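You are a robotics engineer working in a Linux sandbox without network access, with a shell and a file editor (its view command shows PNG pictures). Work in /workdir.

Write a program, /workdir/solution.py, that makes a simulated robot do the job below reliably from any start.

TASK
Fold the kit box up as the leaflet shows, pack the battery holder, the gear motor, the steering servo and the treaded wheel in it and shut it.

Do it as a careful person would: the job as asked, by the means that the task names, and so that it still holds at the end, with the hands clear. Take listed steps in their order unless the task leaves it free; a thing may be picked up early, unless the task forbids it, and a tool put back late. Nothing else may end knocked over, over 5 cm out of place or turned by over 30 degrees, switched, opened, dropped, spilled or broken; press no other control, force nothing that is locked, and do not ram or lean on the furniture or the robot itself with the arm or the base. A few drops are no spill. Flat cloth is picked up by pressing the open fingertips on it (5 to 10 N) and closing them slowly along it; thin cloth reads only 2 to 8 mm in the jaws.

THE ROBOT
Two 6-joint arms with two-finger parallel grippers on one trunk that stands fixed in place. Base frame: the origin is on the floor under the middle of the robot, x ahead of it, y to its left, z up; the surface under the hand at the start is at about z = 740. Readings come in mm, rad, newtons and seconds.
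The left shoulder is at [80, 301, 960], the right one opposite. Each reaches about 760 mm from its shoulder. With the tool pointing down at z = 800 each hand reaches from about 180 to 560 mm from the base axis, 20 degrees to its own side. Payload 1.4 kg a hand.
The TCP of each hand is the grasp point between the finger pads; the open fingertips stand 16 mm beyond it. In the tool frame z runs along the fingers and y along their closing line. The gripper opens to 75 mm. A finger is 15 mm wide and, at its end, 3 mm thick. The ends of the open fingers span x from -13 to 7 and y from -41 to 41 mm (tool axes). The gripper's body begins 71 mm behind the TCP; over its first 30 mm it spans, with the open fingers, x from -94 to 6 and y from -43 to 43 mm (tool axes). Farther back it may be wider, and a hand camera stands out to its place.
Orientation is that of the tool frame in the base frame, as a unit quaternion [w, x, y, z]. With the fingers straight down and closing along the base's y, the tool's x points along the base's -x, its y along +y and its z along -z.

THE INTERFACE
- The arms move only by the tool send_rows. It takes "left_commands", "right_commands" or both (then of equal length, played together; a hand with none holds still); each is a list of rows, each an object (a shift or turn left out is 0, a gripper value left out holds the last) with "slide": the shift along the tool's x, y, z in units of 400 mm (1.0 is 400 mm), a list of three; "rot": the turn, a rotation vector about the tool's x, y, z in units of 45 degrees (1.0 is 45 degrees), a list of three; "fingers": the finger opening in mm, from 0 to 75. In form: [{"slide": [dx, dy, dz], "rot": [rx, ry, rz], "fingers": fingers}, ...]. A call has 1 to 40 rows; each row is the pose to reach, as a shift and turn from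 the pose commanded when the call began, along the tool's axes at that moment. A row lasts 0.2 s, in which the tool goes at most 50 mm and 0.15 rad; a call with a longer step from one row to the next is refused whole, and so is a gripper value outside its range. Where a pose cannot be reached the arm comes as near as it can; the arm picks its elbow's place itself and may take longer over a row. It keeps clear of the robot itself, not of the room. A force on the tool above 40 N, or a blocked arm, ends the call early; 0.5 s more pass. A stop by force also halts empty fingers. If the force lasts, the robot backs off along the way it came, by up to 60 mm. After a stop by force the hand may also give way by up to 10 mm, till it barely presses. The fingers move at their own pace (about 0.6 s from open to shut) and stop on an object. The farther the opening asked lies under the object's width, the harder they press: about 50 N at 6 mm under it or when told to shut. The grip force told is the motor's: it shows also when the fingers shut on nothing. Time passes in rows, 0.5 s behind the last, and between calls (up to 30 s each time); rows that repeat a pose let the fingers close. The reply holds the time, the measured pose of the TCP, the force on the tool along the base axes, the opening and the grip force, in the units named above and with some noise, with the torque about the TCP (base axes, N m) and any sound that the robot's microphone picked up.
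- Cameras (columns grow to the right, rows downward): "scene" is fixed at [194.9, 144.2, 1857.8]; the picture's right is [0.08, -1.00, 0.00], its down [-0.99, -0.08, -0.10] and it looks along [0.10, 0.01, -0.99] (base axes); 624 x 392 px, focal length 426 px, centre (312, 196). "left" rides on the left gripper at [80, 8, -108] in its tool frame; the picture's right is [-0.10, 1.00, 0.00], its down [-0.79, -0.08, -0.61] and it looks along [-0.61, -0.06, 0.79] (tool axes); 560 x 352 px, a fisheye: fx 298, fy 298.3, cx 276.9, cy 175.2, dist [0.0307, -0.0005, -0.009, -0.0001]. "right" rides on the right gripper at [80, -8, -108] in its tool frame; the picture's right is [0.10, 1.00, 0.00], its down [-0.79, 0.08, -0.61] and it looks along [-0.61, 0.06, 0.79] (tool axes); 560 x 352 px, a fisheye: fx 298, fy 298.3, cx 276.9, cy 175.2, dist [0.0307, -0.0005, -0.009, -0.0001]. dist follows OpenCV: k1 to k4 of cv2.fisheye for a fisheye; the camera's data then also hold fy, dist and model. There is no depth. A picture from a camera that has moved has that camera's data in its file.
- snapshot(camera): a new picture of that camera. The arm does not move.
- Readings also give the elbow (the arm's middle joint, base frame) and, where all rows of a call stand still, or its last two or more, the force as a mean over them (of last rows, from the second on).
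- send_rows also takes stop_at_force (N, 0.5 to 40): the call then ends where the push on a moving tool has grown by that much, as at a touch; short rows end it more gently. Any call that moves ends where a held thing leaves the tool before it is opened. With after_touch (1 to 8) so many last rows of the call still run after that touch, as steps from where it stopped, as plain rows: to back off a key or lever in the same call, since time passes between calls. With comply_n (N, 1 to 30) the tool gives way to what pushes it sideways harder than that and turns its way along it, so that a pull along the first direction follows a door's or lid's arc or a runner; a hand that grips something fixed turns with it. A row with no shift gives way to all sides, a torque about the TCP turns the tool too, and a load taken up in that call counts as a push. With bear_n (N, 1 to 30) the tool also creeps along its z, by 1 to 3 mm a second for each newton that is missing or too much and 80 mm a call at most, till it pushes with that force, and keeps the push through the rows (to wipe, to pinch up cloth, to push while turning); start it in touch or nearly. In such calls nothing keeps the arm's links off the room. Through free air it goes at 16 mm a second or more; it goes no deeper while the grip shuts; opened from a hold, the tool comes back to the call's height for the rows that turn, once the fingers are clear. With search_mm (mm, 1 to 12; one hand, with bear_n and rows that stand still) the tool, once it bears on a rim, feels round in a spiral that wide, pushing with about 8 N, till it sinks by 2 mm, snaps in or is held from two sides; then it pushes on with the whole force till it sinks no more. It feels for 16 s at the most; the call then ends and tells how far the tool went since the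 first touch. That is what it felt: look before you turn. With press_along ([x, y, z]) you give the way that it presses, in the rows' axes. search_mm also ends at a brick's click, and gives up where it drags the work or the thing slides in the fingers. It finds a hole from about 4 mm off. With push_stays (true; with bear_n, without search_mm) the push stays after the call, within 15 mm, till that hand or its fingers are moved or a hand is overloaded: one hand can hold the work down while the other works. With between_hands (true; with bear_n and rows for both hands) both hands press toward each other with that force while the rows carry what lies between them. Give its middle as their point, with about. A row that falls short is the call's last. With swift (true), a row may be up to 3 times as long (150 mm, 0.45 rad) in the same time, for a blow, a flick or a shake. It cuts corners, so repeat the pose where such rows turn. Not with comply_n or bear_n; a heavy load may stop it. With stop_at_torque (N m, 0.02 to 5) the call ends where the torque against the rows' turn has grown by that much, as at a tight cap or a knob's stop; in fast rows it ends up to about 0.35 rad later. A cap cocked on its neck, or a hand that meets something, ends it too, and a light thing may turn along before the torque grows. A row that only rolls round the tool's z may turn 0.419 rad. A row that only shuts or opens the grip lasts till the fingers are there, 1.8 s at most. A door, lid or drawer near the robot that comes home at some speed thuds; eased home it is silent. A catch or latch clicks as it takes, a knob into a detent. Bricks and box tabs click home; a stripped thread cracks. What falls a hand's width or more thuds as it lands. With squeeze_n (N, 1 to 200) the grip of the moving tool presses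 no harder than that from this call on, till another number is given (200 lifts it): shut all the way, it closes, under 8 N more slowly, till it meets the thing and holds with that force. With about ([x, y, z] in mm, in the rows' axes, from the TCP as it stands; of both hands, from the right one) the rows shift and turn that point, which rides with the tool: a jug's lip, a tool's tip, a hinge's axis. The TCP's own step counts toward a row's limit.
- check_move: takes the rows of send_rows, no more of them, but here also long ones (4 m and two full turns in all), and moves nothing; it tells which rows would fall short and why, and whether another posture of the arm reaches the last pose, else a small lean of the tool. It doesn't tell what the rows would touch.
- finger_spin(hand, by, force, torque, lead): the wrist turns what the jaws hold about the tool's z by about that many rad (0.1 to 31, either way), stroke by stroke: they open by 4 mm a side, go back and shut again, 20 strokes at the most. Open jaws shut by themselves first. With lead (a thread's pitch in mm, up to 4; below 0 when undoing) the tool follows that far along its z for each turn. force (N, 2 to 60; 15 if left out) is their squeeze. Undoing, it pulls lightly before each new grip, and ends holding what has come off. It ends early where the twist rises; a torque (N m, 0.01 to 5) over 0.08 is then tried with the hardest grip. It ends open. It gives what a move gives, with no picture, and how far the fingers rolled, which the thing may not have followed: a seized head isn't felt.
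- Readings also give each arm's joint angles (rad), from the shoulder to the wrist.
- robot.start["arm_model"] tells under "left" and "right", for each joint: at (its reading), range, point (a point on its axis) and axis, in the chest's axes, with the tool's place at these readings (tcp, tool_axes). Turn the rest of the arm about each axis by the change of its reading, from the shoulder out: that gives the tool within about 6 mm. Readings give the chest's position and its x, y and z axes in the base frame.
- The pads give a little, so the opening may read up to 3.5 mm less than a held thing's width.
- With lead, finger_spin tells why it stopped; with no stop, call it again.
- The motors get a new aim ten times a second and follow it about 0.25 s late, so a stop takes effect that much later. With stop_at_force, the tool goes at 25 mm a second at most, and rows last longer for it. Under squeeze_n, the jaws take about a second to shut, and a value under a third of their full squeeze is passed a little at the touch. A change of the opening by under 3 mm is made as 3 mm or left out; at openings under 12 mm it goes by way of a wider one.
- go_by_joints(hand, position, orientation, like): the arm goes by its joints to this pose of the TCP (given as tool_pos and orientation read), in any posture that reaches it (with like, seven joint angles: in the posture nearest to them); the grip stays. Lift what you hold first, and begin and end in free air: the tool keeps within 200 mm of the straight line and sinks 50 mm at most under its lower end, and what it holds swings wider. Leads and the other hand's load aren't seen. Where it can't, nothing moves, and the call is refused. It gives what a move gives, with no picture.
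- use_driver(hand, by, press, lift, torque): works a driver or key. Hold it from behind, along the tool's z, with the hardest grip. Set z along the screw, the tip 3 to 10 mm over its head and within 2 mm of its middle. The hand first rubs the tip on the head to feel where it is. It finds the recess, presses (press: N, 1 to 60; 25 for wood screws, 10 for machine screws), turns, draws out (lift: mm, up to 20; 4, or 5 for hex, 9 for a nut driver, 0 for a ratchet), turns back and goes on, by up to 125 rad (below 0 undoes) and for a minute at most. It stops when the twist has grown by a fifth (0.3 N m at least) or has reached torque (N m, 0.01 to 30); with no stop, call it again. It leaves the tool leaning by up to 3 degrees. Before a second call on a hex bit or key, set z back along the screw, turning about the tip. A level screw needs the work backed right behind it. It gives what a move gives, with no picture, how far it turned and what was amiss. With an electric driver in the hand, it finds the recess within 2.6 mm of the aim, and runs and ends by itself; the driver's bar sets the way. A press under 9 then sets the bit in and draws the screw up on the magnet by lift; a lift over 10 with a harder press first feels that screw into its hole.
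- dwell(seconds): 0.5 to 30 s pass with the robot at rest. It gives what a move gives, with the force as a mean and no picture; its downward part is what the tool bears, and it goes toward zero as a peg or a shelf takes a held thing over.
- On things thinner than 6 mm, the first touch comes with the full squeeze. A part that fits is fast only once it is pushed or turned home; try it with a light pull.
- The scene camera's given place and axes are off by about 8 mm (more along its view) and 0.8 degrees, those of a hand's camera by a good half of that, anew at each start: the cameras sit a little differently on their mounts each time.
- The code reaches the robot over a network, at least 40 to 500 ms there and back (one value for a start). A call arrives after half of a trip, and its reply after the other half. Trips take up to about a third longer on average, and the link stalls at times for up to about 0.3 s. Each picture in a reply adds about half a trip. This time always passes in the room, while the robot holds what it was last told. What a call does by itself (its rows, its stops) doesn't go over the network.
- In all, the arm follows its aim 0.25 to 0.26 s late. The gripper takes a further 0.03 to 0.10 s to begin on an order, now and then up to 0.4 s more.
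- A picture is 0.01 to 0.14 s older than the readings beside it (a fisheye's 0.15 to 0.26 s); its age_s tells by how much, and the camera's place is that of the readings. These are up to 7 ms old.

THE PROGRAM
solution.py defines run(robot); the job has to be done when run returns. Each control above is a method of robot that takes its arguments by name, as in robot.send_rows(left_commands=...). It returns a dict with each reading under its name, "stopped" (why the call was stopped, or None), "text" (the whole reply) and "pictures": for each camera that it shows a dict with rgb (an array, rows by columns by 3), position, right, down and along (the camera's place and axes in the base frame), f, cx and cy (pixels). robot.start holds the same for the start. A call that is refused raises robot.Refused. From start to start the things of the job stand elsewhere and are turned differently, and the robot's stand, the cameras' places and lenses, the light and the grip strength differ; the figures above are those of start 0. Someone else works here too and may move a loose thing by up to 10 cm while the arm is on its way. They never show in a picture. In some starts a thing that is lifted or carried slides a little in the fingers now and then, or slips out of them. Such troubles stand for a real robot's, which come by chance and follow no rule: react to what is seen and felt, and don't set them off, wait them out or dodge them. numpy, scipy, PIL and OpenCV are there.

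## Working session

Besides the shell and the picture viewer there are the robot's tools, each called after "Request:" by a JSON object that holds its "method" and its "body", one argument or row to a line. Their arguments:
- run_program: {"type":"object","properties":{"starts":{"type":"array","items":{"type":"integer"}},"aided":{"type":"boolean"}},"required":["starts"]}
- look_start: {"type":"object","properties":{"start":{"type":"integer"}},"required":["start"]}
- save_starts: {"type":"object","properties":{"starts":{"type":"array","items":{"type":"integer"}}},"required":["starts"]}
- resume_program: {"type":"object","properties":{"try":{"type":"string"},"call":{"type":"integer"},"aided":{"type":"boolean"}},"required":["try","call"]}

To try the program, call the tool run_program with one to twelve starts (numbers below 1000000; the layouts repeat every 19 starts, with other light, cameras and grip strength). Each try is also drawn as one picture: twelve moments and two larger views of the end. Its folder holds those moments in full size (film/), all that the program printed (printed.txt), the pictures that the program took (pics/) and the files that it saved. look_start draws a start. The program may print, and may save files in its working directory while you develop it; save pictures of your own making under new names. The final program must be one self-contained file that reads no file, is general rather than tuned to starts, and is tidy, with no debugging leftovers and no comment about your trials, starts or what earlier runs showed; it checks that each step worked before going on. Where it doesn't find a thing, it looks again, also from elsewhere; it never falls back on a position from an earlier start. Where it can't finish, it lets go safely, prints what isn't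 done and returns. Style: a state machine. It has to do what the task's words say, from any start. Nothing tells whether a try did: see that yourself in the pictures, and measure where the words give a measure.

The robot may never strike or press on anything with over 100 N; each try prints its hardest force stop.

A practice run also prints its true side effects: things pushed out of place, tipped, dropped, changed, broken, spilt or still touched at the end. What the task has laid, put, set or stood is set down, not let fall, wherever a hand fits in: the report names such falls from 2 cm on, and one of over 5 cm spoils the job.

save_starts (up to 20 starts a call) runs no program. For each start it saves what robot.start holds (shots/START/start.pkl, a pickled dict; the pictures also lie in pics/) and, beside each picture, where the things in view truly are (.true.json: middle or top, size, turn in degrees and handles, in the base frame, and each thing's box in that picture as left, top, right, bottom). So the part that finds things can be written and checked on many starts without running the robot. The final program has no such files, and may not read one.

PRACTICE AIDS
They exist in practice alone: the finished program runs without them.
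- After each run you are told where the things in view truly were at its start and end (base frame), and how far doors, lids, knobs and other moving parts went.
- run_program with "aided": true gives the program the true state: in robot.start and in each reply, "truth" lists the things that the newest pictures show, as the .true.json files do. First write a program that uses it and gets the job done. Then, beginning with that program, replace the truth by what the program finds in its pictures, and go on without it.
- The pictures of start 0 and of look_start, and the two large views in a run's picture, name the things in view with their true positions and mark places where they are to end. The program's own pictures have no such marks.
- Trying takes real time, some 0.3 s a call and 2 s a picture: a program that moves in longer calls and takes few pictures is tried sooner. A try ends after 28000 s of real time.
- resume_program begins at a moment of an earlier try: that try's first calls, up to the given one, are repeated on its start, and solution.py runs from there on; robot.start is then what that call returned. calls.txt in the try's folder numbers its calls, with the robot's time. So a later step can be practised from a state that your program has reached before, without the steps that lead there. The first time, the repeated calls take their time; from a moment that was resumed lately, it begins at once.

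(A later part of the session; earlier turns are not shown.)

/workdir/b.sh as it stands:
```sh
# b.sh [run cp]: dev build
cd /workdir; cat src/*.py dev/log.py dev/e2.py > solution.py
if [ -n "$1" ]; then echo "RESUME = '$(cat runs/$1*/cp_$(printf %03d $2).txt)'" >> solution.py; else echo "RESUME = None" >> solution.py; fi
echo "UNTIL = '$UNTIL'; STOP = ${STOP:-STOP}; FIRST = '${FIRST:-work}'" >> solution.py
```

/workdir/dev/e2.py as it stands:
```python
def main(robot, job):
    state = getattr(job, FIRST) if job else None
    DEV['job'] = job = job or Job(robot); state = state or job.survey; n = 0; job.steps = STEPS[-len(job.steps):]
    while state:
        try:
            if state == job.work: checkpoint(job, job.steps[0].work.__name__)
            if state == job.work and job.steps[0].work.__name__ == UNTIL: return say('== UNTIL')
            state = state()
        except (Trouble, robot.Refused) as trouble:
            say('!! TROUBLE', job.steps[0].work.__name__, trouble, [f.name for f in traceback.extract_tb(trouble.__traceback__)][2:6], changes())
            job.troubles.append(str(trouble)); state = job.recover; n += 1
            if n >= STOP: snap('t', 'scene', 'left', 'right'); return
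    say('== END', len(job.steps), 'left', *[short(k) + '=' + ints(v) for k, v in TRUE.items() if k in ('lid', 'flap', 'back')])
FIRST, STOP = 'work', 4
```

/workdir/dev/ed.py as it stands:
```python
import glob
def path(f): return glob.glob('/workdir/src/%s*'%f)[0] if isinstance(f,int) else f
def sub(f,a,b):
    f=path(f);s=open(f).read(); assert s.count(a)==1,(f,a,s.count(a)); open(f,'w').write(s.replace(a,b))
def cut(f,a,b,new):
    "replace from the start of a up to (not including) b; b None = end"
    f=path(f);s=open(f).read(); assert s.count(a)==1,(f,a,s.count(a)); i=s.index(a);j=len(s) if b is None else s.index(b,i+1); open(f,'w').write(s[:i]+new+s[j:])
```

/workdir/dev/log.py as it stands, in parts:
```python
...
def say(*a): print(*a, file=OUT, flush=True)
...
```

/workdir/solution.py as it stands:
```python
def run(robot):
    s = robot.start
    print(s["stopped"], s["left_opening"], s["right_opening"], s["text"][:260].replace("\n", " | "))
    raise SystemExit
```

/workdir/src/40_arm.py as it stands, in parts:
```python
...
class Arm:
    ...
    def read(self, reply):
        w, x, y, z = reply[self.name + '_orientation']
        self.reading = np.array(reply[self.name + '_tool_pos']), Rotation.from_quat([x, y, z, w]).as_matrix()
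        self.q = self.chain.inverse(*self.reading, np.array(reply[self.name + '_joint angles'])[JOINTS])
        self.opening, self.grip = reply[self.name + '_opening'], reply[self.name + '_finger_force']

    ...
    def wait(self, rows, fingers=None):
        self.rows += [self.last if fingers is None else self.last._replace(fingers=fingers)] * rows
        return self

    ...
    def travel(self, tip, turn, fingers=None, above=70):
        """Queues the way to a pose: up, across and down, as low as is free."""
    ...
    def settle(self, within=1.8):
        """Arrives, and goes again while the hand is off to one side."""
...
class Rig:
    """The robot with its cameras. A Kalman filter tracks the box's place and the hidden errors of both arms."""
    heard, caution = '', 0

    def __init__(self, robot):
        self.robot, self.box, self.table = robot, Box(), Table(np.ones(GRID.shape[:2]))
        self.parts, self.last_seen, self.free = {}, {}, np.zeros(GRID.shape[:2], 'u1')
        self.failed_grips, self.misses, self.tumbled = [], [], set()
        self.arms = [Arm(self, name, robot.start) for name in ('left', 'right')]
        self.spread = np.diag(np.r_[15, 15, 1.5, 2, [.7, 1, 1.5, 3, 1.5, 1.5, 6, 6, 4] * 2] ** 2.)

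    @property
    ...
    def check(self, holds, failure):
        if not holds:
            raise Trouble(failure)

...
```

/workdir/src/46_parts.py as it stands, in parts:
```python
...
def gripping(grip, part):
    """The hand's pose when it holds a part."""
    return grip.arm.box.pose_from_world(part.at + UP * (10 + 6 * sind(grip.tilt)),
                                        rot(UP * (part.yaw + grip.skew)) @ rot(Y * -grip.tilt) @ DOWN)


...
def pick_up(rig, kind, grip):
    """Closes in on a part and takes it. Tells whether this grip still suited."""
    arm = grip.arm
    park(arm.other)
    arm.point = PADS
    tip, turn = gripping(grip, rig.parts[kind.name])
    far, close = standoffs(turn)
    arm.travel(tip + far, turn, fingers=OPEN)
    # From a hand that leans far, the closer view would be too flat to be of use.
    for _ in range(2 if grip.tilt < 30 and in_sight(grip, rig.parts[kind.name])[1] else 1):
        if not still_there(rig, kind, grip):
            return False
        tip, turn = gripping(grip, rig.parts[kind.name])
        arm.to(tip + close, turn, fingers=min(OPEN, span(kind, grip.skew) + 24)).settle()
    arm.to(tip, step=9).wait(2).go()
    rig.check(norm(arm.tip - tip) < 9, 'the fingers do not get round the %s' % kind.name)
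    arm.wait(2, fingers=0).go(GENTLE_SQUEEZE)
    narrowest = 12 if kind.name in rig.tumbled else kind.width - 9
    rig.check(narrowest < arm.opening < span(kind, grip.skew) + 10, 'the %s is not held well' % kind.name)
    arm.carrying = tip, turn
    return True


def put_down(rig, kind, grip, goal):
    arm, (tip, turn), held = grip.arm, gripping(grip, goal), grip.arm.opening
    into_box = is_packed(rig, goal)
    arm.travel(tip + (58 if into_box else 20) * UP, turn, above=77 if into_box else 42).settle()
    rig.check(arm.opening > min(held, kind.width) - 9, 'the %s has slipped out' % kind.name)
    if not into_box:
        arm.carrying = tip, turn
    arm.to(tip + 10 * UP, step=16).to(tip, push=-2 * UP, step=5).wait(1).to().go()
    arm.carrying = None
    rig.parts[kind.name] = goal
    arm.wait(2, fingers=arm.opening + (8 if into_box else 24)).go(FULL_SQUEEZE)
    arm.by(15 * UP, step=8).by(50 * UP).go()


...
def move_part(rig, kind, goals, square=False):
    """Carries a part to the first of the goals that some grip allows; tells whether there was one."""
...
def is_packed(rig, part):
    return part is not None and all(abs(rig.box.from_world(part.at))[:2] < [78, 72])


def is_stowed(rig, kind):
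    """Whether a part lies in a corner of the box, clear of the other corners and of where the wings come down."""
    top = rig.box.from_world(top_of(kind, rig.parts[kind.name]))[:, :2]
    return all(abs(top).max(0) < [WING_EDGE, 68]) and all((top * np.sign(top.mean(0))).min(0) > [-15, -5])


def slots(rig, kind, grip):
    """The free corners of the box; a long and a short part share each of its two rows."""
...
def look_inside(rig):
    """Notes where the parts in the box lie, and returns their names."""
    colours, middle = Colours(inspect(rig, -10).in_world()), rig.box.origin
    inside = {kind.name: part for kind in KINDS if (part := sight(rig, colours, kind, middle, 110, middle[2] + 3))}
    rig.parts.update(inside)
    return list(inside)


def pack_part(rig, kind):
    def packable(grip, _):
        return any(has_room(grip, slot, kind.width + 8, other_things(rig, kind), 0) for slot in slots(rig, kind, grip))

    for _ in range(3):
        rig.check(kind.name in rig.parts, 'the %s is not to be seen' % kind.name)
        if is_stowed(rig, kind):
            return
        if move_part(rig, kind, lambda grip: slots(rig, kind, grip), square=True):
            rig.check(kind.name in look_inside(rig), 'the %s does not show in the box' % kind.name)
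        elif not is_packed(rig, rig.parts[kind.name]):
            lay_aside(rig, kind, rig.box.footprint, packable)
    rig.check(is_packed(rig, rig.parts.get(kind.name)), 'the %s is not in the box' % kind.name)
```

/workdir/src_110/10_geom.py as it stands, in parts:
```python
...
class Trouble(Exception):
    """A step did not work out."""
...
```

View /workdir/view/b.png

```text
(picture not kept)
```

```bash
cd /workdir && cmp solution.py final_116.py && printf 'def run(robot):\n    s = robot.start\n    print(s["stopped"], s["left_opening"], s["right_opening"], s["text"][:260].replace("\\n", " | "))\n    raise SystemExit\n' > solution.py
```

```text
(no output)
```

Request:
{"method": "resume_program", "body": {
  "try": "116_start144",
  "call": 408
}}

```text
start 144: the program ran to its end; ended at 1095 s after 0 calls; force stops 0; side effects: treaded wheel was let fall 5 cm into its place; picture: runs/117_start144/film.png
truly, at the start (base frame, mm): kit box middle [316.0, -47.0, 741.0], turned -5.0 degrees; battery holder middle [518.0, -151.0, 749.0], turned 113.0 degrees; kit box inside top [316.0, -45.0, 743.0], turned -5.0 degrees; gear motor middle [518.0, 145.0, 749.0], turned 96.0 degrees; steering servo middle [361.0, 411.0, 749.0], turned -29.0 degrees; treaded wheel middle [278.0, -344.0, 749.0], turned -60.0 degrees; kit box front wall middle [308.0, -152.0, 741.0], turned to -0.0 degrees (shut 90.0, open 0.0); kit box wall top middle [305.0, -179.0, 741.0], turned to -0.0 degrees (shut 90.0, open 0.0); kit box inner wall middle [303.0, -206.0, 741.0], turned to 0.0 degrees (shut 90.0, open 0.0); kit box right front ear middle [418.0, -163.0, 741.0], turned to -0.0 degrees (shut 90.0, open 0.0); kit box left front ear middle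 [197.0, -145.0, 741.0], turned to -0.0 degrees (shut 90.0, open 0.0); kit box right side middle [426.0, -55.0, 741.0], turned to 0.0 degrees (shut 90.0, open 0.0); kit box left side middle [205.0, -38.0, 741.0], turned to 0.0 degrees (shut 90.0, open 0.0); kit box left back ear middle [214.0, 67.0, 741.0], turned to 0.0 degrees (shut 90.0, open 0.0); kit box left lid wing middle [232.0, 170.0, 741.0], turned to 0.0 degrees (shut 90.0, open 0.0); kit box back wall middle [324.0, 59.0, 741.0], turned to -0.0 degrees (shut 90.0, open 0.0)
truly, at the end (base frame, mm): kit box middle [391.0, -114.0, 741.0], turned 6.0 degrees; battery holder middle [426.0, -147.0, 752.0], turned -174.0 degrees; kit box inside top [391.0, -112.0, 743.0], turned 6.0 degrees; gear motor middle [415.0, -66.0, 752.0], turned -174.0 degrees; steering servo middle [349.0, -80.0, 752.0], turned 7.0 degrees; treaded wheel middle [282.0, -404.0, 749.0], turned -82.0 degrees; kit box left front ear middle [341.0, -197.0, 766.0], turned to 89.7 degrees (shut 90.0, open 0.0); kit box wall top middle [399.0, -192.0, 790.0], turned to 80.4 degrees (shut 90.0, open 0.0); kit box front wall middle [399.0, -195.0, 766.0], turned to 89.5 degrees (shut 90.0, open 0.0); kit box inner wall middle [399.0, -188.0, 767.0], turned to 98.7 degrees (shut 90.0, open 0.0); kit box lid flap middle [367.0, 124.0, 889.0], turned to 45.5 degrees (shut 90.0, open 0.0); kit box right front ear middle [457.0, -186.0, 766.0], turned to 89.9 degrees (shut 90.0, open 0.0); kit box left side middle [305.0, -122.0, 766.0], turned to 88.7 degrees (shut 90.0, open 0.0); kit box left lid wing middle [297.0, 47.0, 837.0], turned to 102.5 degrees (shut 90.0, open 0.0); kit box lid middle [373.0, 63.0, 821.0], turned to 0.1 degrees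 (shut 90.0, open 0.0); kit box right side middle [478.0, -105.0, 766.0], turned to 88.7 degrees (shut 90.0, open 0.0)
truly, parts that move: kit box front wall turns from 90 (shut) to 0 (open) degrees: -0 at the start, -0.1 to 90.8 on the way, 89.5 at the end; kit box wall top turns from 90 (shut) to 0 (open) degrees: -0 at the start, -0 to 103.9 on the way, 80.4 at the end; kit box inner wall turns from 90 (shut) to 0 (open) degrees: 0 at the start, -1.3 to 111.7 on the way, 98.7 at the end; kit box right front ear turns from 90 (shut) to 0 (open) degrees: -0 at the start, -60.2 to 162.7 on the way, 89.9 at the end; kit box left front ear turns from 90 (shut) to 0 (open) degrees: -0 at the start, -42.4 to 166.2 on the way, 89.7 at the end; kit box right side turns from 90 (shut) to 0 (open) degrees: 0 at the start, 0 to 155.3 on the way, 88.7 at the end; kit box left side turns from 90 (shut) to 0 (open) degrees: 0 at the start, 0 to 152.5 on the way, 88.7 at the end; kit box left back ear turns from 90 (shut) to 0 (open) degrees: 0 at the start, -42.8 to 163.7 on the way, 92.8 at the end
stopped in row 5 (right hand): the held thing left the tool; the commanded pose is now the measured one 75.0 20.8 time: 1095.3 | left_tool_pos: [251.5, 316.9, 988.4] | left_orientation: [-0.007, -0.139, 0.99, 0.002] | left_ft_force: [0.5, -0.1, -0.2] | left_ft_torque: [0.03, 0.02, -0.02] | left_opening: 75.0 | left_finger_force: 0.0 | left_joint angles: [-0.122, -0.126, 0.0, 1.911, 1.3
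```

Request:
{"method": "resume_program", "body": {
  "try": "116_start139",
  "call": 134
}}

```text
start 139: the program ran to its end; ended at 338 s after 0 calls; force stops 0; side effects: kit box right side is still touched; picture: runs/118_start139/film.png
truly, at the start (base frame, mm): kit box middle [349.0, -22.0, 741.0], turned 22.0 degrees; battery holder middle [587.0, -40.0, 749.0], turned -9.0 degrees; kit box inside top [349.0, -20.0, 743.0], turned 22.0 degrees; gear motor middle [445.0, 316.0, 749.0], turned 58.0 degrees; steering servo middle [370.0, 442.0, 749.0], turned -134.0 degrees; treaded wheel middle [561.0, -131.0, 749.0], turned 112.0 degrees; kit box left front ear middle [288.0, -163.0, 741.0], turned to -0.0 degrees (shut 90.0, open 0.0); kit box left side middle [247.0, -64.0, 741.0], turned to 0.0 degrees (shut 90.0, open 0.0); kit box front wall middle [390.0, -120.0, 741.0], turned to -0.0 degrees (shut 90.0, open 0.0); kit box wall top middle [400.0, -145.0, 741.0], turned to -0.0 degrees (shut 90.0, open 0.0); kit box inner wall middle [410.0, -170.0, 741.0], turned to 0.0 degrees (shut 90.0, open 0.0); kit box lid middle [271.0, 169.0, 741.0], turned to -0.0 degrees (shut 90.0, open 0.0); kit box right lid wing middle [362.0, 210.0, 741.0], turned to 0.0 degrees (shut 90.0, open 0.0); kit box lid flap middle [234.0, 257.0, 741.0], turned to 0.0 degrees (shut 90.0, open 0.0); kit box left back ear middle [207.0, 33.0, 741.0], turned to 0.0 degrees (shut 90.0, open 0.0); kit box back wall middle [309.0, 76.0, 741.0], turned to -0.0 degrees (shut 90.0, open 0.0)
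truly, at the end (base frame, mm): kit box middle [379.0, -181.0, 741.0], turned 0.0 degrees; battery holder middle [563.0, -45.0, 749.0], turned 27.0 degrees; kit box inside top [379.0, -179.0, 743.0], turned 0.0 degrees; gear motor middle [509.0, 404.0, 749.0], turned 13.0 degrees; steering servo middle [370.0, 442.0, 749.0], turned -134.0 degrees; treaded wheel middle [561.0, -131.0, 749.0], turned 112.0 degrees; kit box right side middle [452.0, -180.0, 761.0], turned to 124.4 degrees (shut 90.0, open 0.0); kit box right front ear middle [459.0, -287.0, 765.0], turned to -14.5 degrees (shut 90.0, open 0.0); kit box front wall middle [380.0, -287.0, 742.0], turned to 0.0 degrees (shut 90.0, open 0.0); kit box right back ear middle [457.0, -76.0, 765.0], turned to -14.8 degrees (shut 90.0, open 0.0); kit box wall top middle [380.0, -314.0, 742.0], turned to -0.0 degrees (shut 90.0, open 0.0); kit box back wall middle [379.0, -75.0, 741.0], turned to -0.0 degrees (shut 90.0, open 0.0); kit box left side middle [294.0, -181.0, 766.0], turned to 91.5 degrees (shut 90.0, open 0.0); kit box inner wall middle [380.0, -341.0, 742.0], turned to -0.0 degrees (shut 90.0, open 0.0); kit box left front ear middle [278.0, -284.0, 766.0], turned to -33.8 degrees (shut 90.0, open 0.0); kit box left back ear middle [278.0, -81.0, 766.0], turned to -34.0 degrees (shut 90.0, open 0.0)
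truly, parts that move: kit box left front ear turns from 90 (shut) to 0 (open) degrees: -0 at the start, -69.3 to -0 on the way, -33.8 at the end; kit box left side turns from 90 (shut) to 0 (open) degrees: 0 at the start, 0 to 158.3 on the way, 91.5 at the end; kit box front wall turns from 90 (shut) to 0 (open) degrees: -0 at the start, -0 to 0.3 on the way, 0 at the end; kit box wall top turns from 90 (shut) to 0 (open) degrees: -0 at the start, -0 to -0 on the way, -0 at the end; kit box inner wall turns from 90 (shut) to 0 (open) degrees: 0 at the start, 0 to 0 on the way, -0 at the end; kit box lid turns from 90 (shut) to 0 (open) degrees: -0 at the start, -0 to -0 on the way, 0 at the end; kit box right lid wing turns from 90 (shut) to 0 (open) degrees: 0 at the start, 0 to 0.1 on the way, 0.1 at the end; kit box lid flap turns from 90 (shut) to 0 (open) degrees: 0 at the start, 0 to 0 on the way, 0 at the end
stopped in row 40 (right hand): the arm was blocked (hand on something outside); the commanded pose is now the measured one 75.0 20.2 time: 337.8 | left_tool_pos: [243.4, 323.4, 987.6] | left_orientation: [-0.015, -0.129, 0.991, 0.017] | left_ft_force: [-0.7, 0.0, -0.2] | left_mean force: [0.38, 0.12, -0.03] | left_ft_torque: [0.01, -0.01, 0.01] | left_opening: 75.0 | left_finger_force: 0.0 | left_joint ang
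```

```bash
cd /workdir && cp final_116.py solution.py && cat src/*.py | cmp - solution.py && echo restored; grep -nE "open\(|pickle|imwrite|truth|debug|TODO|start [0-9]" solution.py | head
```

```text
restored
```

```bash
cd /workdir && python3 - <<'E'
exec(open('dev/ed.py').read())
sub(40,"    heard, caution = '', 0\n","    heard, caution, set_down = '', 0, frozenset()\n")
sub(46,"""    arm.carrying = tip, turn
    return True
""","""    arm.carrying = tip, turn
    rig.set_down -= {kind.name}
    return True
""")
sub(46,"""    arm, (tip, turn), held = grip.arm, gripping(grip, goal), grip.arm.opening
""","""    arm, (tip, turn), narrowest = grip.arm, gripping(grip, goal), min(grip.arm.opening, kind.width) - 9
""")
sub(46,"arm.opening > min(held, kind.width) - 9,","arm.opening > narrowest,")
sub(46,"""    arm.carrying = None
    rig.parts[kind.name] = goal
""","""    rig.check(arm.opening > narrowest, 'the %s has slipped out' % kind.name)
    arm.carrying, rig.parts[kind.name] = None, goal
    rig.set_down |= {kind.name}
""")
sub(46,"""def pack_part(rig, kind):
""",'''def pack_part(rig, kind):
    """Sets a part down in a free corner of the box. One that has fallen in is taken up and set down anew."""
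    def corners(grip):
        return slots(rig, kind, grip)

''')
sub(46,"0) for slot in slots(rig, kind, grip))","0) for slot in corners(grip))")
sub(46,"""        if is_stowed(rig, kind):
            return
        if move_part(rig, kind, lambda grip: slots(rig, kind, grip), square=True):
            rig.check(kind.name in look_inside(rig), 'the %s does not show in the box' % kind.name)
        elif not is_packed(rig, rig.parts[kind.name]):
""","""        if is_stowed(rig, kind) and kind.name in rig.set_down:
            return
        is_inside = is_packed(rig, rig.parts[kind.name])
        if move_part(rig, kind, corners, square=True) or is_inside and move_part(rig, kind, corners):
            rig.check(kind.name in look_inside(rig), 'the %s does not show in the box' % kind.name)
        elif not is_inside:
""")
E
cat > dev/h4.py <<'E'
_pd = put_down
def put_down(rig, kind, grip, goal):
    if is_packed(rig, goal) and kind.name not in DEV:
        DEV[kind.name] = 1; a = grip.arm; tip, turn = gripping(grip, goal)
        a.travel(tip + 58 * UP, turn, above=77).settle().wait(3, fingers=a.opening + 8).wait(4, fingers=0).go(); raise Trouble('test drop ' + kind.name)
    _pd(rig, kind, grip, goal); say('   set down', kind.name)
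STOP = 9
E
ls runs/115_start114 runs/115_start126 | grep cp_ | tr '\n' ' '; grep -n "^==" runs/115_start114/out.txt | cut -c1-80 | tail -4; UNTIL= sh b.sh; cat dev/h4.py >> solution.py
```

```text
cp_086.txt cp_162.txt cp_198.txt cp_247.txt cp_278.txt cp_337.txt cp_356.txt cp_426.txt cp_049.txt cp_124.txt cp_161.txt cp_212.txt cp_244.txt cp_301.txt cp_321.txt cp_356.txt cp_421.txt 343:== CP 337 fold_back sag -1,2,-2,1,0,0 0,-1,2,-2,-1,-1
363:== CP 356 pack sag 0,3,-2,1,0,1 -1,0,0,0,-1,-2
437:== CP 426 shut sag -1,0,-1,-1,0,-2 0,2,-2,-1,0,-1
438:== UNTIL
```

Request:
{"method": "run_program", "body": {
  "starts": [135,138,149],
  "aided": true
}}

```text
start 135: the program ran to its end; ended at 1294 s after 543 calls; force stops 0; side effects: kit cells was dropped, not set down; battery holder was let fall 6 cm into its place; treaded wheel was let fall 4 cm into its place; picture: runs/119_start135/film.png
truly, at the start (base frame, mm): kit box middle [323.0, -131.0, 741.0], turned -7.0 degrees; battery holder middle [563.0, -464.0, 749.0], turned 145.0 degrees; kit box inside top [323.0, -130.0, 743.0], turned -7.0 degrees; gear motor middle [315.0, 368.0, 749.0], turned 47.0 degrees; steering servo middle [460.0, 205.0, 749.0], turned 104.0 degrees; treaded wheel middle [378.0, -428.0, 749.0], turned 46.0 degrees; kit box wall top middle [307.0, -263.0, 741.0], turned to -0.0 degrees (shut 90.0, open 0.0); kit box inner wall middle [303.0, -290.0, 741.0], turned to 0.0 degrees (shut 90.0, open 0.0); kit box front wall middle [310.0, -236.0, 741.0], turned to -0.0 degrees (shut 90.0, open 0.0); kit box left front ear middle [200.0, -225.0, 741.0], turned to -0.0 degrees (shut 90.0, open 0.0); kit box right front ear middle [420.0, -251.0, 741.0],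 turned to -0.0 degrees (shut 90.0, open 0.0); kit box left side middle [213.0, -118.0, 741.0], turned to 0.0 degrees (shut 90.0, open 0.0); kit box right side middle [433.0, -145.0, 741.0], turned to 0.0 degrees (shut 90.0, open 0.0); kit box lid flap middle [359.0, 169.0, 741.0], turned to 0.0 degrees (shut 90.0, open 0.0); kit box back wall middle [335.0, -26.0, 741.0], turned to -0.0 degrees (shut 90.0, open 0.0); kit box left back ear middle [226.0, -13.0, 741.0], turned to 0.0 degrees (shut 90.0, open 0.0)
truly, at the end (base frame, mm): kit box middle [399.0, -109.0, 741.0], turned 2.0 degrees; battery holder middle [430.0, -144.0, 752.0], turned -178.0 degrees; kit box inside top [399.0, -107.0, 743.0], turned 2.0 degrees; gear motor middle [423.0, -72.0, 752.0], turned 5.0 degrees; steering servo middle [362.0, -144.0, 752.0], turned -177.0 degrees; treaded wheel middle [359.0, -83.0, 752.0], turned 108.0 degrees; kit box wall top middle [402.0, -187.0, 790.0], turned to 79.9 degrees (shut 90.0, open 0.0); kit box front wall middle [402.0, -190.0, 766.0], turned to 89.5 degrees (shut 90.0, open 0.0); kit box inner wall middle [402.0, -183.0, 767.0], turned to 99.2 degrees (shut 90.0, open 0.0); kit box lid flap middle [402.0, -179.0, 763.0], turned to 84.8 degrees (shut 90.0, open 0.0); kit box left side middle [313.0, -111.0, 766.0], turned to 89.7 degrees (shut 90.0, open 0.0); kit box left lid wing middle [321.0, -106.0, 768.0], turned to 101.8 degrees (shut 90.0, open 0.0); kit box lid middle [399.0, -102.0, 786.0], turned to 94.9 degrees (shut 90.0, open 0.0); kit box left back ear middle [337.0, -32.0, 766.0], turned to 89.8 degrees (shut 90.0, open 0.0); kit box right lid wing middle [478.0, -101.0, 768.0], turned to 101.8 degrees (shut 90.0, open 0.0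); kit box right side middle [486.0, -106.0, 766.0], turned to 89.7 degrees (shut 90.0, open 0.0)
truly, parts that move: kit box wall top turns from 90 (shut) to 0 (open) degrees: -0 at the start, -0 to 97.8 on the way, 79.9 at the end; kit box inner wall turns from 90 (shut) to 0 (open) degrees: 0 at the start, -0.1 to 111.5 on the way, 99.2 at the end; kit box front wall turns from 90 (shut) to 0 (open) degrees: -0 at the start, -0.1 to 90.8 on the way, 89.5 at the end; kit box left front ear turns from 90 (shut) to 0 (open) degrees: -0 at the start, -36.6 to 166.3 on the way, 89.6 at the end; kit box right front ear turns from 90 (shut) to 0 (open) degrees: -0 at the start, -58.4 to 162 on the way, 89.6 at the end; kit box left side turns from 90 (shut) to 0 (open) degrees: 0 at the start, 0 to 150.9 on the way, 89.7 at the end; kit box right side turns from 90 (shut) to 0 (open) degrees: 0 at the start, 0 to 155.4 on the way, 89.7 at the end; kit box lid flap turns from 90 (shut) to 0 (open) degrees: 0 at the start, 0 to 110.4 on the way, 84.8 at the end
The box is folded, packed and shut.

start 138: the program ran to its end; ended at 1653 s after 670 calls; force stops 0; side effects: kit servo was dropped, not set down; kit motor was dropped, not set down; kit wheel was dropped, not set down; battery holder was let fall 4 cm into its place; gear motor was let fall 6 cm into its place; steering servo was let fall 6 cm into its place; picture: runs/119_start138/film.png
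truly, at the start (base frame, mm): kit box middle [409.0, -2.0, 742.0], turned -179.0 degrees; battery holder middle [398.0, -366.0, 749.0], turned 170.0 degrees; kit box inside top [409.0, -4.0, 743.0], turned -179.0 degrees; gear motor middle [461.0, 406.0, 749.0], turned -178.0 degrees; steering servo middle [490.0, 295.0, 749.0], turned -8.0 degrees; treaded wheel middle [624.0, -322.0, 749.0], turned 85.0 degrees; kit box right front ear middle [297.0, 104.0, 742.0], turned to 0.0 degrees (shut 90.0, open 0.0); kit box right lid wing middle [311.0, -213.0, 741.0], turned to 0.0 degrees (shut 90.0, open 0.0); kit box lid middle [411.0, -208.0, 741.0], turned to 0.1 degrees (shut 90.0, open 0.0); kit box back wall middle [410.0, -108.0, 742.0], turned to -0.1 degrees (shut 90.0, open 0.0); kit box right back ear middle [299.0, -109.0, 742.0], turned to -0.0 degrees (shut 90.0, open 0.0); kit box wall top middle [407.0, 131.0, 742.0], turned to 0.0 degrees (shut 90.0, open 0.0); kit box inner wall middle [407.0, 158.0, 742.0], turned to 0.0 degrees (shut 90.0, open 0.0); kit box front wall middle [407.0, 104.0, 742.0], turned to 0.0 degrees (shut 90.0, open 0.0); kit box right side middle [298.0, -4.0, 742.0], turned to -0.0 degrees (shut 90.0, open 0.0); kit box lid flap middle [412.0, -304.0, 741.0], turned to -0.0 degrees (shut 90.0, open 0.0)
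truly, at the end (base frame, mm): kit box middle [367.0, 119.0, 741.0], turned -158.0 degrees; battery holder middle [406.0, 103.0, 752.0], turned -157.0 degrees; kit box inside top [368.0, 117.0, 743.0], turned -158.0 degrees; gear motor middle [373.0, 175.0, 752.0], turned -151.0 degrees; steering servo middle [317.0, 139.0, 752.0], turned 22.0 degrees; treaded wheel middle [338.0, 73.0, 752.0], turned 112.0 degrees; kit box wall top middle [338.0, 191.0, 790.0], turned to 79.9 degrees (shut 90.0, open 0.0); kit box front wall middle [337.0, 194.0, 766.0], turned to 89.5 degrees (shut 90.0, open 0.0); kit box inner wall middle [339.0, 188.0, 767.0], turned to 99.1 degrees (shut 90.0, open 0.0); kit box lid flap middle [460.0, -109.0, 879.0], turned to 48.2 degrees (shut 90.0, open 0.0); kit box right lid wing middle [360.0, -72.0, 831.0], turned to 102.4 degrees (shut 90.0, open 0.0); kit box right side middle [287.0, 86.0, 766.0], turned to 88.7 degrees (shut 90.0, open 0.0); kit box left side middle [448.0, 151.0, 766.0], turned to 88.6 degrees (shut 90.0, open 0.0); kit box lid middle [436.0, -50.0, 815.0], turned to -0.5 degrees (shut 90.0, open 0.0); kit box right back ear middle [341.0, 25.0, 766.0], turned to 92.9 degrees (shut 90.0, open 0.0); kit box left back ear middle [452.0, 71.0, 766.0], turned to 94.7 degrees (shut 90.0, open 0.0)
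truly, parts that move: kit box right front ear turns from 90 (shut) to 0 (open) degrees: 0 at the start, -40.8 to 166.2 on the way, 89.9 at the end; kit box right lid wing turns from 90 (shut) to 0 (open) degrees: 0 at the start, 0 to 172 on the way, 102.4 at the end; kit box lid turns from 90 (shut) to 0 (open) degrees: 0.1 at the start, -0.5 to 10.2 on the way, -0.5 at the end; kit box back wall turns from 90 (shut) to 0 (open) degrees: -0.1 at the start, -4.4 to 88.4 on the way, 36.4 at the end; kit box right back ear turns from 90 (shut) to 0 (open) degrees: -0 at the start, -41.2 to 164.2 on the way, 92.9 at the end; kit box wall top turns from 90 (shut) to 0 (open) degrees: 0 at the start, 0 to 97.8 on the way, 79.9 at the end; kit box inner wall turns from 90 (shut) to 0 (open) degrees: 0 at the start, 0 to 112.6 on the way, 99.1 at the end; kit box front wall turns from 90 (shut) to 0 (open) degrees: 0 at the start, -0.1 to 90.8 on the way, 89.5 at the end

start 149: the program ran to its end; ended at 1259 s after 527 calls; force stops 0; side effects: kit servo was dropped, not set down; kit cells was dropped, not set down; kit wheel was dropped, not set down; battery holder was let fall 5 cm into its place; steering servo was let fall 6 cm into its place; treaded wheel was let fall 6 cm into its place; picture: runs/119_start149/film.png
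truly, at the start (base frame, mm): kit box middle [412.0, -56.0, 741.0], turned -3.0 degrees; battery holder middle [567.0, -41.0, 751.0], turned -25.0 degrees; kit box inside top [412.0, -55.0, 743.0], turned -3.0 degrees; gear motor middle [349.0, 334.0, 749.0], turned -133.0 degrees; steering servo middle [577.0, 83.0, 749.0], turned 57.0 degrees; treaded wheel middle [495.0, -430.0, 749.0], turned 10.0 degrees; kit box left back ear middle [308.0, 55.0, 741.0], turned to 0.0 degrees (shut 90.0, open 0.0); kit box left lid wing middle [324.0, 159.0, 741.0], turned to 0.0 degrees (shut 90.0, open 0.0); kit box left front ear middle [295.0, -157.0, 741.0], turned to -0.0 degrees (shut 90.0, open 0.0); kit box left side middle [301.0, -50.0, 741.0], turned to 0.0 degrees (shut 90.0, open 0.0); kit box front wall middle [406.0, -162.0, 742.0], turned to -0.0 degrees (shut 90.0, open 0.0); kit box wall top middle [404.0, -189.0, 742.0], turned to -0.0 degrees (shut 90.0, open 0.0); kit box back wall middle [418.0, 49.0, 741.0], turned to 0.0 degrees (shut 90.0, open 0.0); kit box inner wall middle [402.0, -216.0, 742.0], turned to -0.0 degrees (shut 90.0, open 0.0); kit box lid middle [424.0, 150.0, 741.0], turned to -0.0 degrees (shut 90.0, open 0.0); kit box lid flap middle [430.0, 245.0, 741.0], turned to 0.0 degrees (shut 90.0, open 0.0)
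truly, at the end (base frame, mm): kit box middle [406.0, -105.0, 741.0], turned 0.0 degrees; battery holder middle [434.0, -143.0, 752.0], turned -1.0 degrees; kit box inside top [406.0, -103.0, 743.0], turned 0.0 degrees; gear motor middle [426.0, -70.0, 752.0], turned -179.0 degrees; steering servo middle [361.0, -151.0, 752.0], turned 3.0 degrees; treaded wheel middle [360.0, -80.0, 752.0], turned 12.0 degrees; kit box wall top middle [406.0, -183.0, 790.0], turned to 83.0 degrees (shut 90.0, open 0.0); kit box front wall middle [406.0, -187.0, 766.0], turned to 89.5 degrees (shut 90.0, open 0.0); kit box inner wall middle [406.0, -180.0, 767.0], turned to 97.4 degrees (shut 90.0, open 0.0); kit box lid flap middle [406.0, -175.0, 763.0], turned to 83.2 degrees (shut 90.0, open 0.0); kit box left side middle [319.0, -105.0, 766.0], turned to 89.7 degrees (shut 90.0, open 0.0); kit box left lid wing middle [327.0, -100.0, 768.0], turned to 101.6 degrees (shut 90.0, open 0.0); kit box lid middle [406.0, -98.0, 786.0], turned to 94.9 degrees (shut 90.0, open 0.0); kit box left back ear middle [346.0, -26.0, 766.0], turned to 89.4 degrees (shut 90.0, open 0.0); kit box right lid wing middle [484.0, -100.0, 768.0], turned to 102.0 degrees (shut 90.0, open 0.0); kit box right side middle [491.0, -105.0, 766.0], turned to 91.6 degrees (shut 90.0, open 0.0)
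truly, parts that move: kit box left back ear turns from 90 (shut) to 0 (open) degrees: 0 at the start, -49.3 to 164.3 on the way, 89.4 at the end; kit box left lid wing turns from 90 (shut) to 0 (open) degrees: 0 at the start, 0 to 172 on the way, 101.6 at the end; kit box left front ear turns from 90 (shut) to 0 (open) degrees: -0 at the start, -48.9 to 165.6 on the way, 89.6 at the end; kit box left side turns from 90 (shut) to 0 (open) degrees: 0 at the start, 0 to 154.5 on the way, 89.7 at the end; kit box front wall turns from 90 (shut) to 0 (open) degrees: -0 at the start, -0.1 to 90.9 on the way, 89.5 at the end; kit box wall top turns from 90 (shut) to 0 (open) degrees: -0 at the start, -0 to 97.6 on the way, 83 at the end; kit box back wall turns from 90 (shut) to 0 (open) degrees: 0 at the start, -4.2 to 90.6 on the way, 87.6 at the end; kit box inner wall turns from 90 (shut) to 0 (open) degrees: -0 at the start, -0 to 116.4 on the way, 97.4 at the end
The box is folded, packed and shut.
```

```bash
cd /workdir; cp final_116.py solution.py; cat r.sh; ls runs | tail -5; sh r.sh "^!!|set down|inside|== END|Error" 190 | head -120
```

```text
# r.sh [pattern] [width]: filtered logs of all starts of the last run
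cd /workdir; N=${RUN:-$(ls runs | tail -1 | cut -c1-3)}; for d in runs/$N*; do echo "$d"; grep -E "${1:-^!!|^==|station|Error|   !}" $d/out.txt | cut -c1-${2:-170}; done
117_start144
118_start139
119_start135
119_start138
119_start149
runs/119_start135
   set down steering servo
   set down treaded wheel
   inside
!! TROUBLE pack test drop battery holder ['pack', 'pack_part', 'move_part', 'put_down'] 
   inside holder 29,-36,89
!! TROUBLE pack test drop gear motor ['pack', 'pack_part', 'move_part', 'put_down'] 
   inside holder 28,-36,89 motor 27,44,124
   set down gear motor
   inside holder 29,-36,89 motor 24,36,125
!! TROUBLE pack test drop steering servo ['pack', 'pack_part', 'move_part', 'put_down'] 
   inside holder 28,-37,90 motor 24,35,123 servo -47,32,61
   set down steering servo
   inside holder 28,-37,89 motor 24,35,125 servo -38,-32,63
!! TROUBLE pack test drop treaded wheel ['pack', 'pack_part', 'move_part', 'put_down'] 
   inside holder 28,-37,89 motor 25,36,127 servo -38,-32,63 wheel -41,25,110
== END 0 left flap=85 back=88 lid=95
runs/119_start138
   set down steering servo
   set down battery holder
   inside
!! TROUBLE pack test drop battery holder ['pack', 'pack_part', 'move_part', 'put_down'] 
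   inside holder 29,42,80
   set down battery holder
   inside holder 25,48,83
   set down battery holder
   inside holder 26,46,81
   set down battery holder
   inside holder 29,29,80
!! TROUBLE pack test drop gear motor ['pack', 'pack_part', 'move_part', 'put_down'] 
   inside holder 28,30,80 motor 26,-49,115
!! TROUBLE pack test drop steering servo ['pack', 'pack_part', 'move_part', 'put_down'] 
   inside holder 29,30,80 motor 26,-48,118 servo -39,-34,60
!! TROUBLE pack test drop treaded wheel ['pack', 'pack_part', 'move_part', 'put_down'] 
   inside holder 28,30,81 motor 25,-49,118 servo -40,-34,60 wheel -45,31,111
!! TROUBLE shut the right arm finds no way to a pose ['shut', 'lower_lid', 'push_lid', 'travel'] 
!! TROUBLE shut the right arm finds no way to a pose ['shut', 'lower_lid', 'push_lid', 'travel'] 
!! TROUBLE shut the right arm finds no way to a pose ['shut', 'lower_lid', 'push_lid', 'travel'] 
!! TROUBLE shut the right arm finds no way to a pose ['shut', 'lower_lid', 'push_lid', 'travel'] 
!! TROUBLE shut the right arm finds no way to a pose ['shut', 'lower_lid', 'push_lid', 'travel'] 
runs/119_start149
   set down battery holder
   set down steering servo
   inside
!! TROUBLE pack test drop battery holder ['pack', 'pack_part', 'move_part', 'put_down'] 
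   inside holder 31,-38,89
!! TROUBLE pack test drop gear motor ['pack', 'pack_part', 'move_part', 'put_down'] 
   inside holder 31,-38,90 motor 29,45,120
   set down gear motor
   inside holder 31,-36,90 motor 22,37,120
!! TROUBLE pack test drop steering servo ['pack', 'pack_part', 'move_part', 'put_down'] 
   inside holder 29,-38,91 motor 20,35,120 servo -44,-49,61
!! TROUBLE pack test drop treaded wheel ['pack', 'pack_part', 'move_part', 'put_down'] 
   inside holder 30,-38,91 motor 19,35,121 servo -44,-49,61 wheel -39,24,107
   set down treaded wheel
   inside holder 30,-38,92 motor 21,34,119 servo -43,-49,60 wheel -46,24,115
== END 0 left back=88 lid=95 flap=83
```

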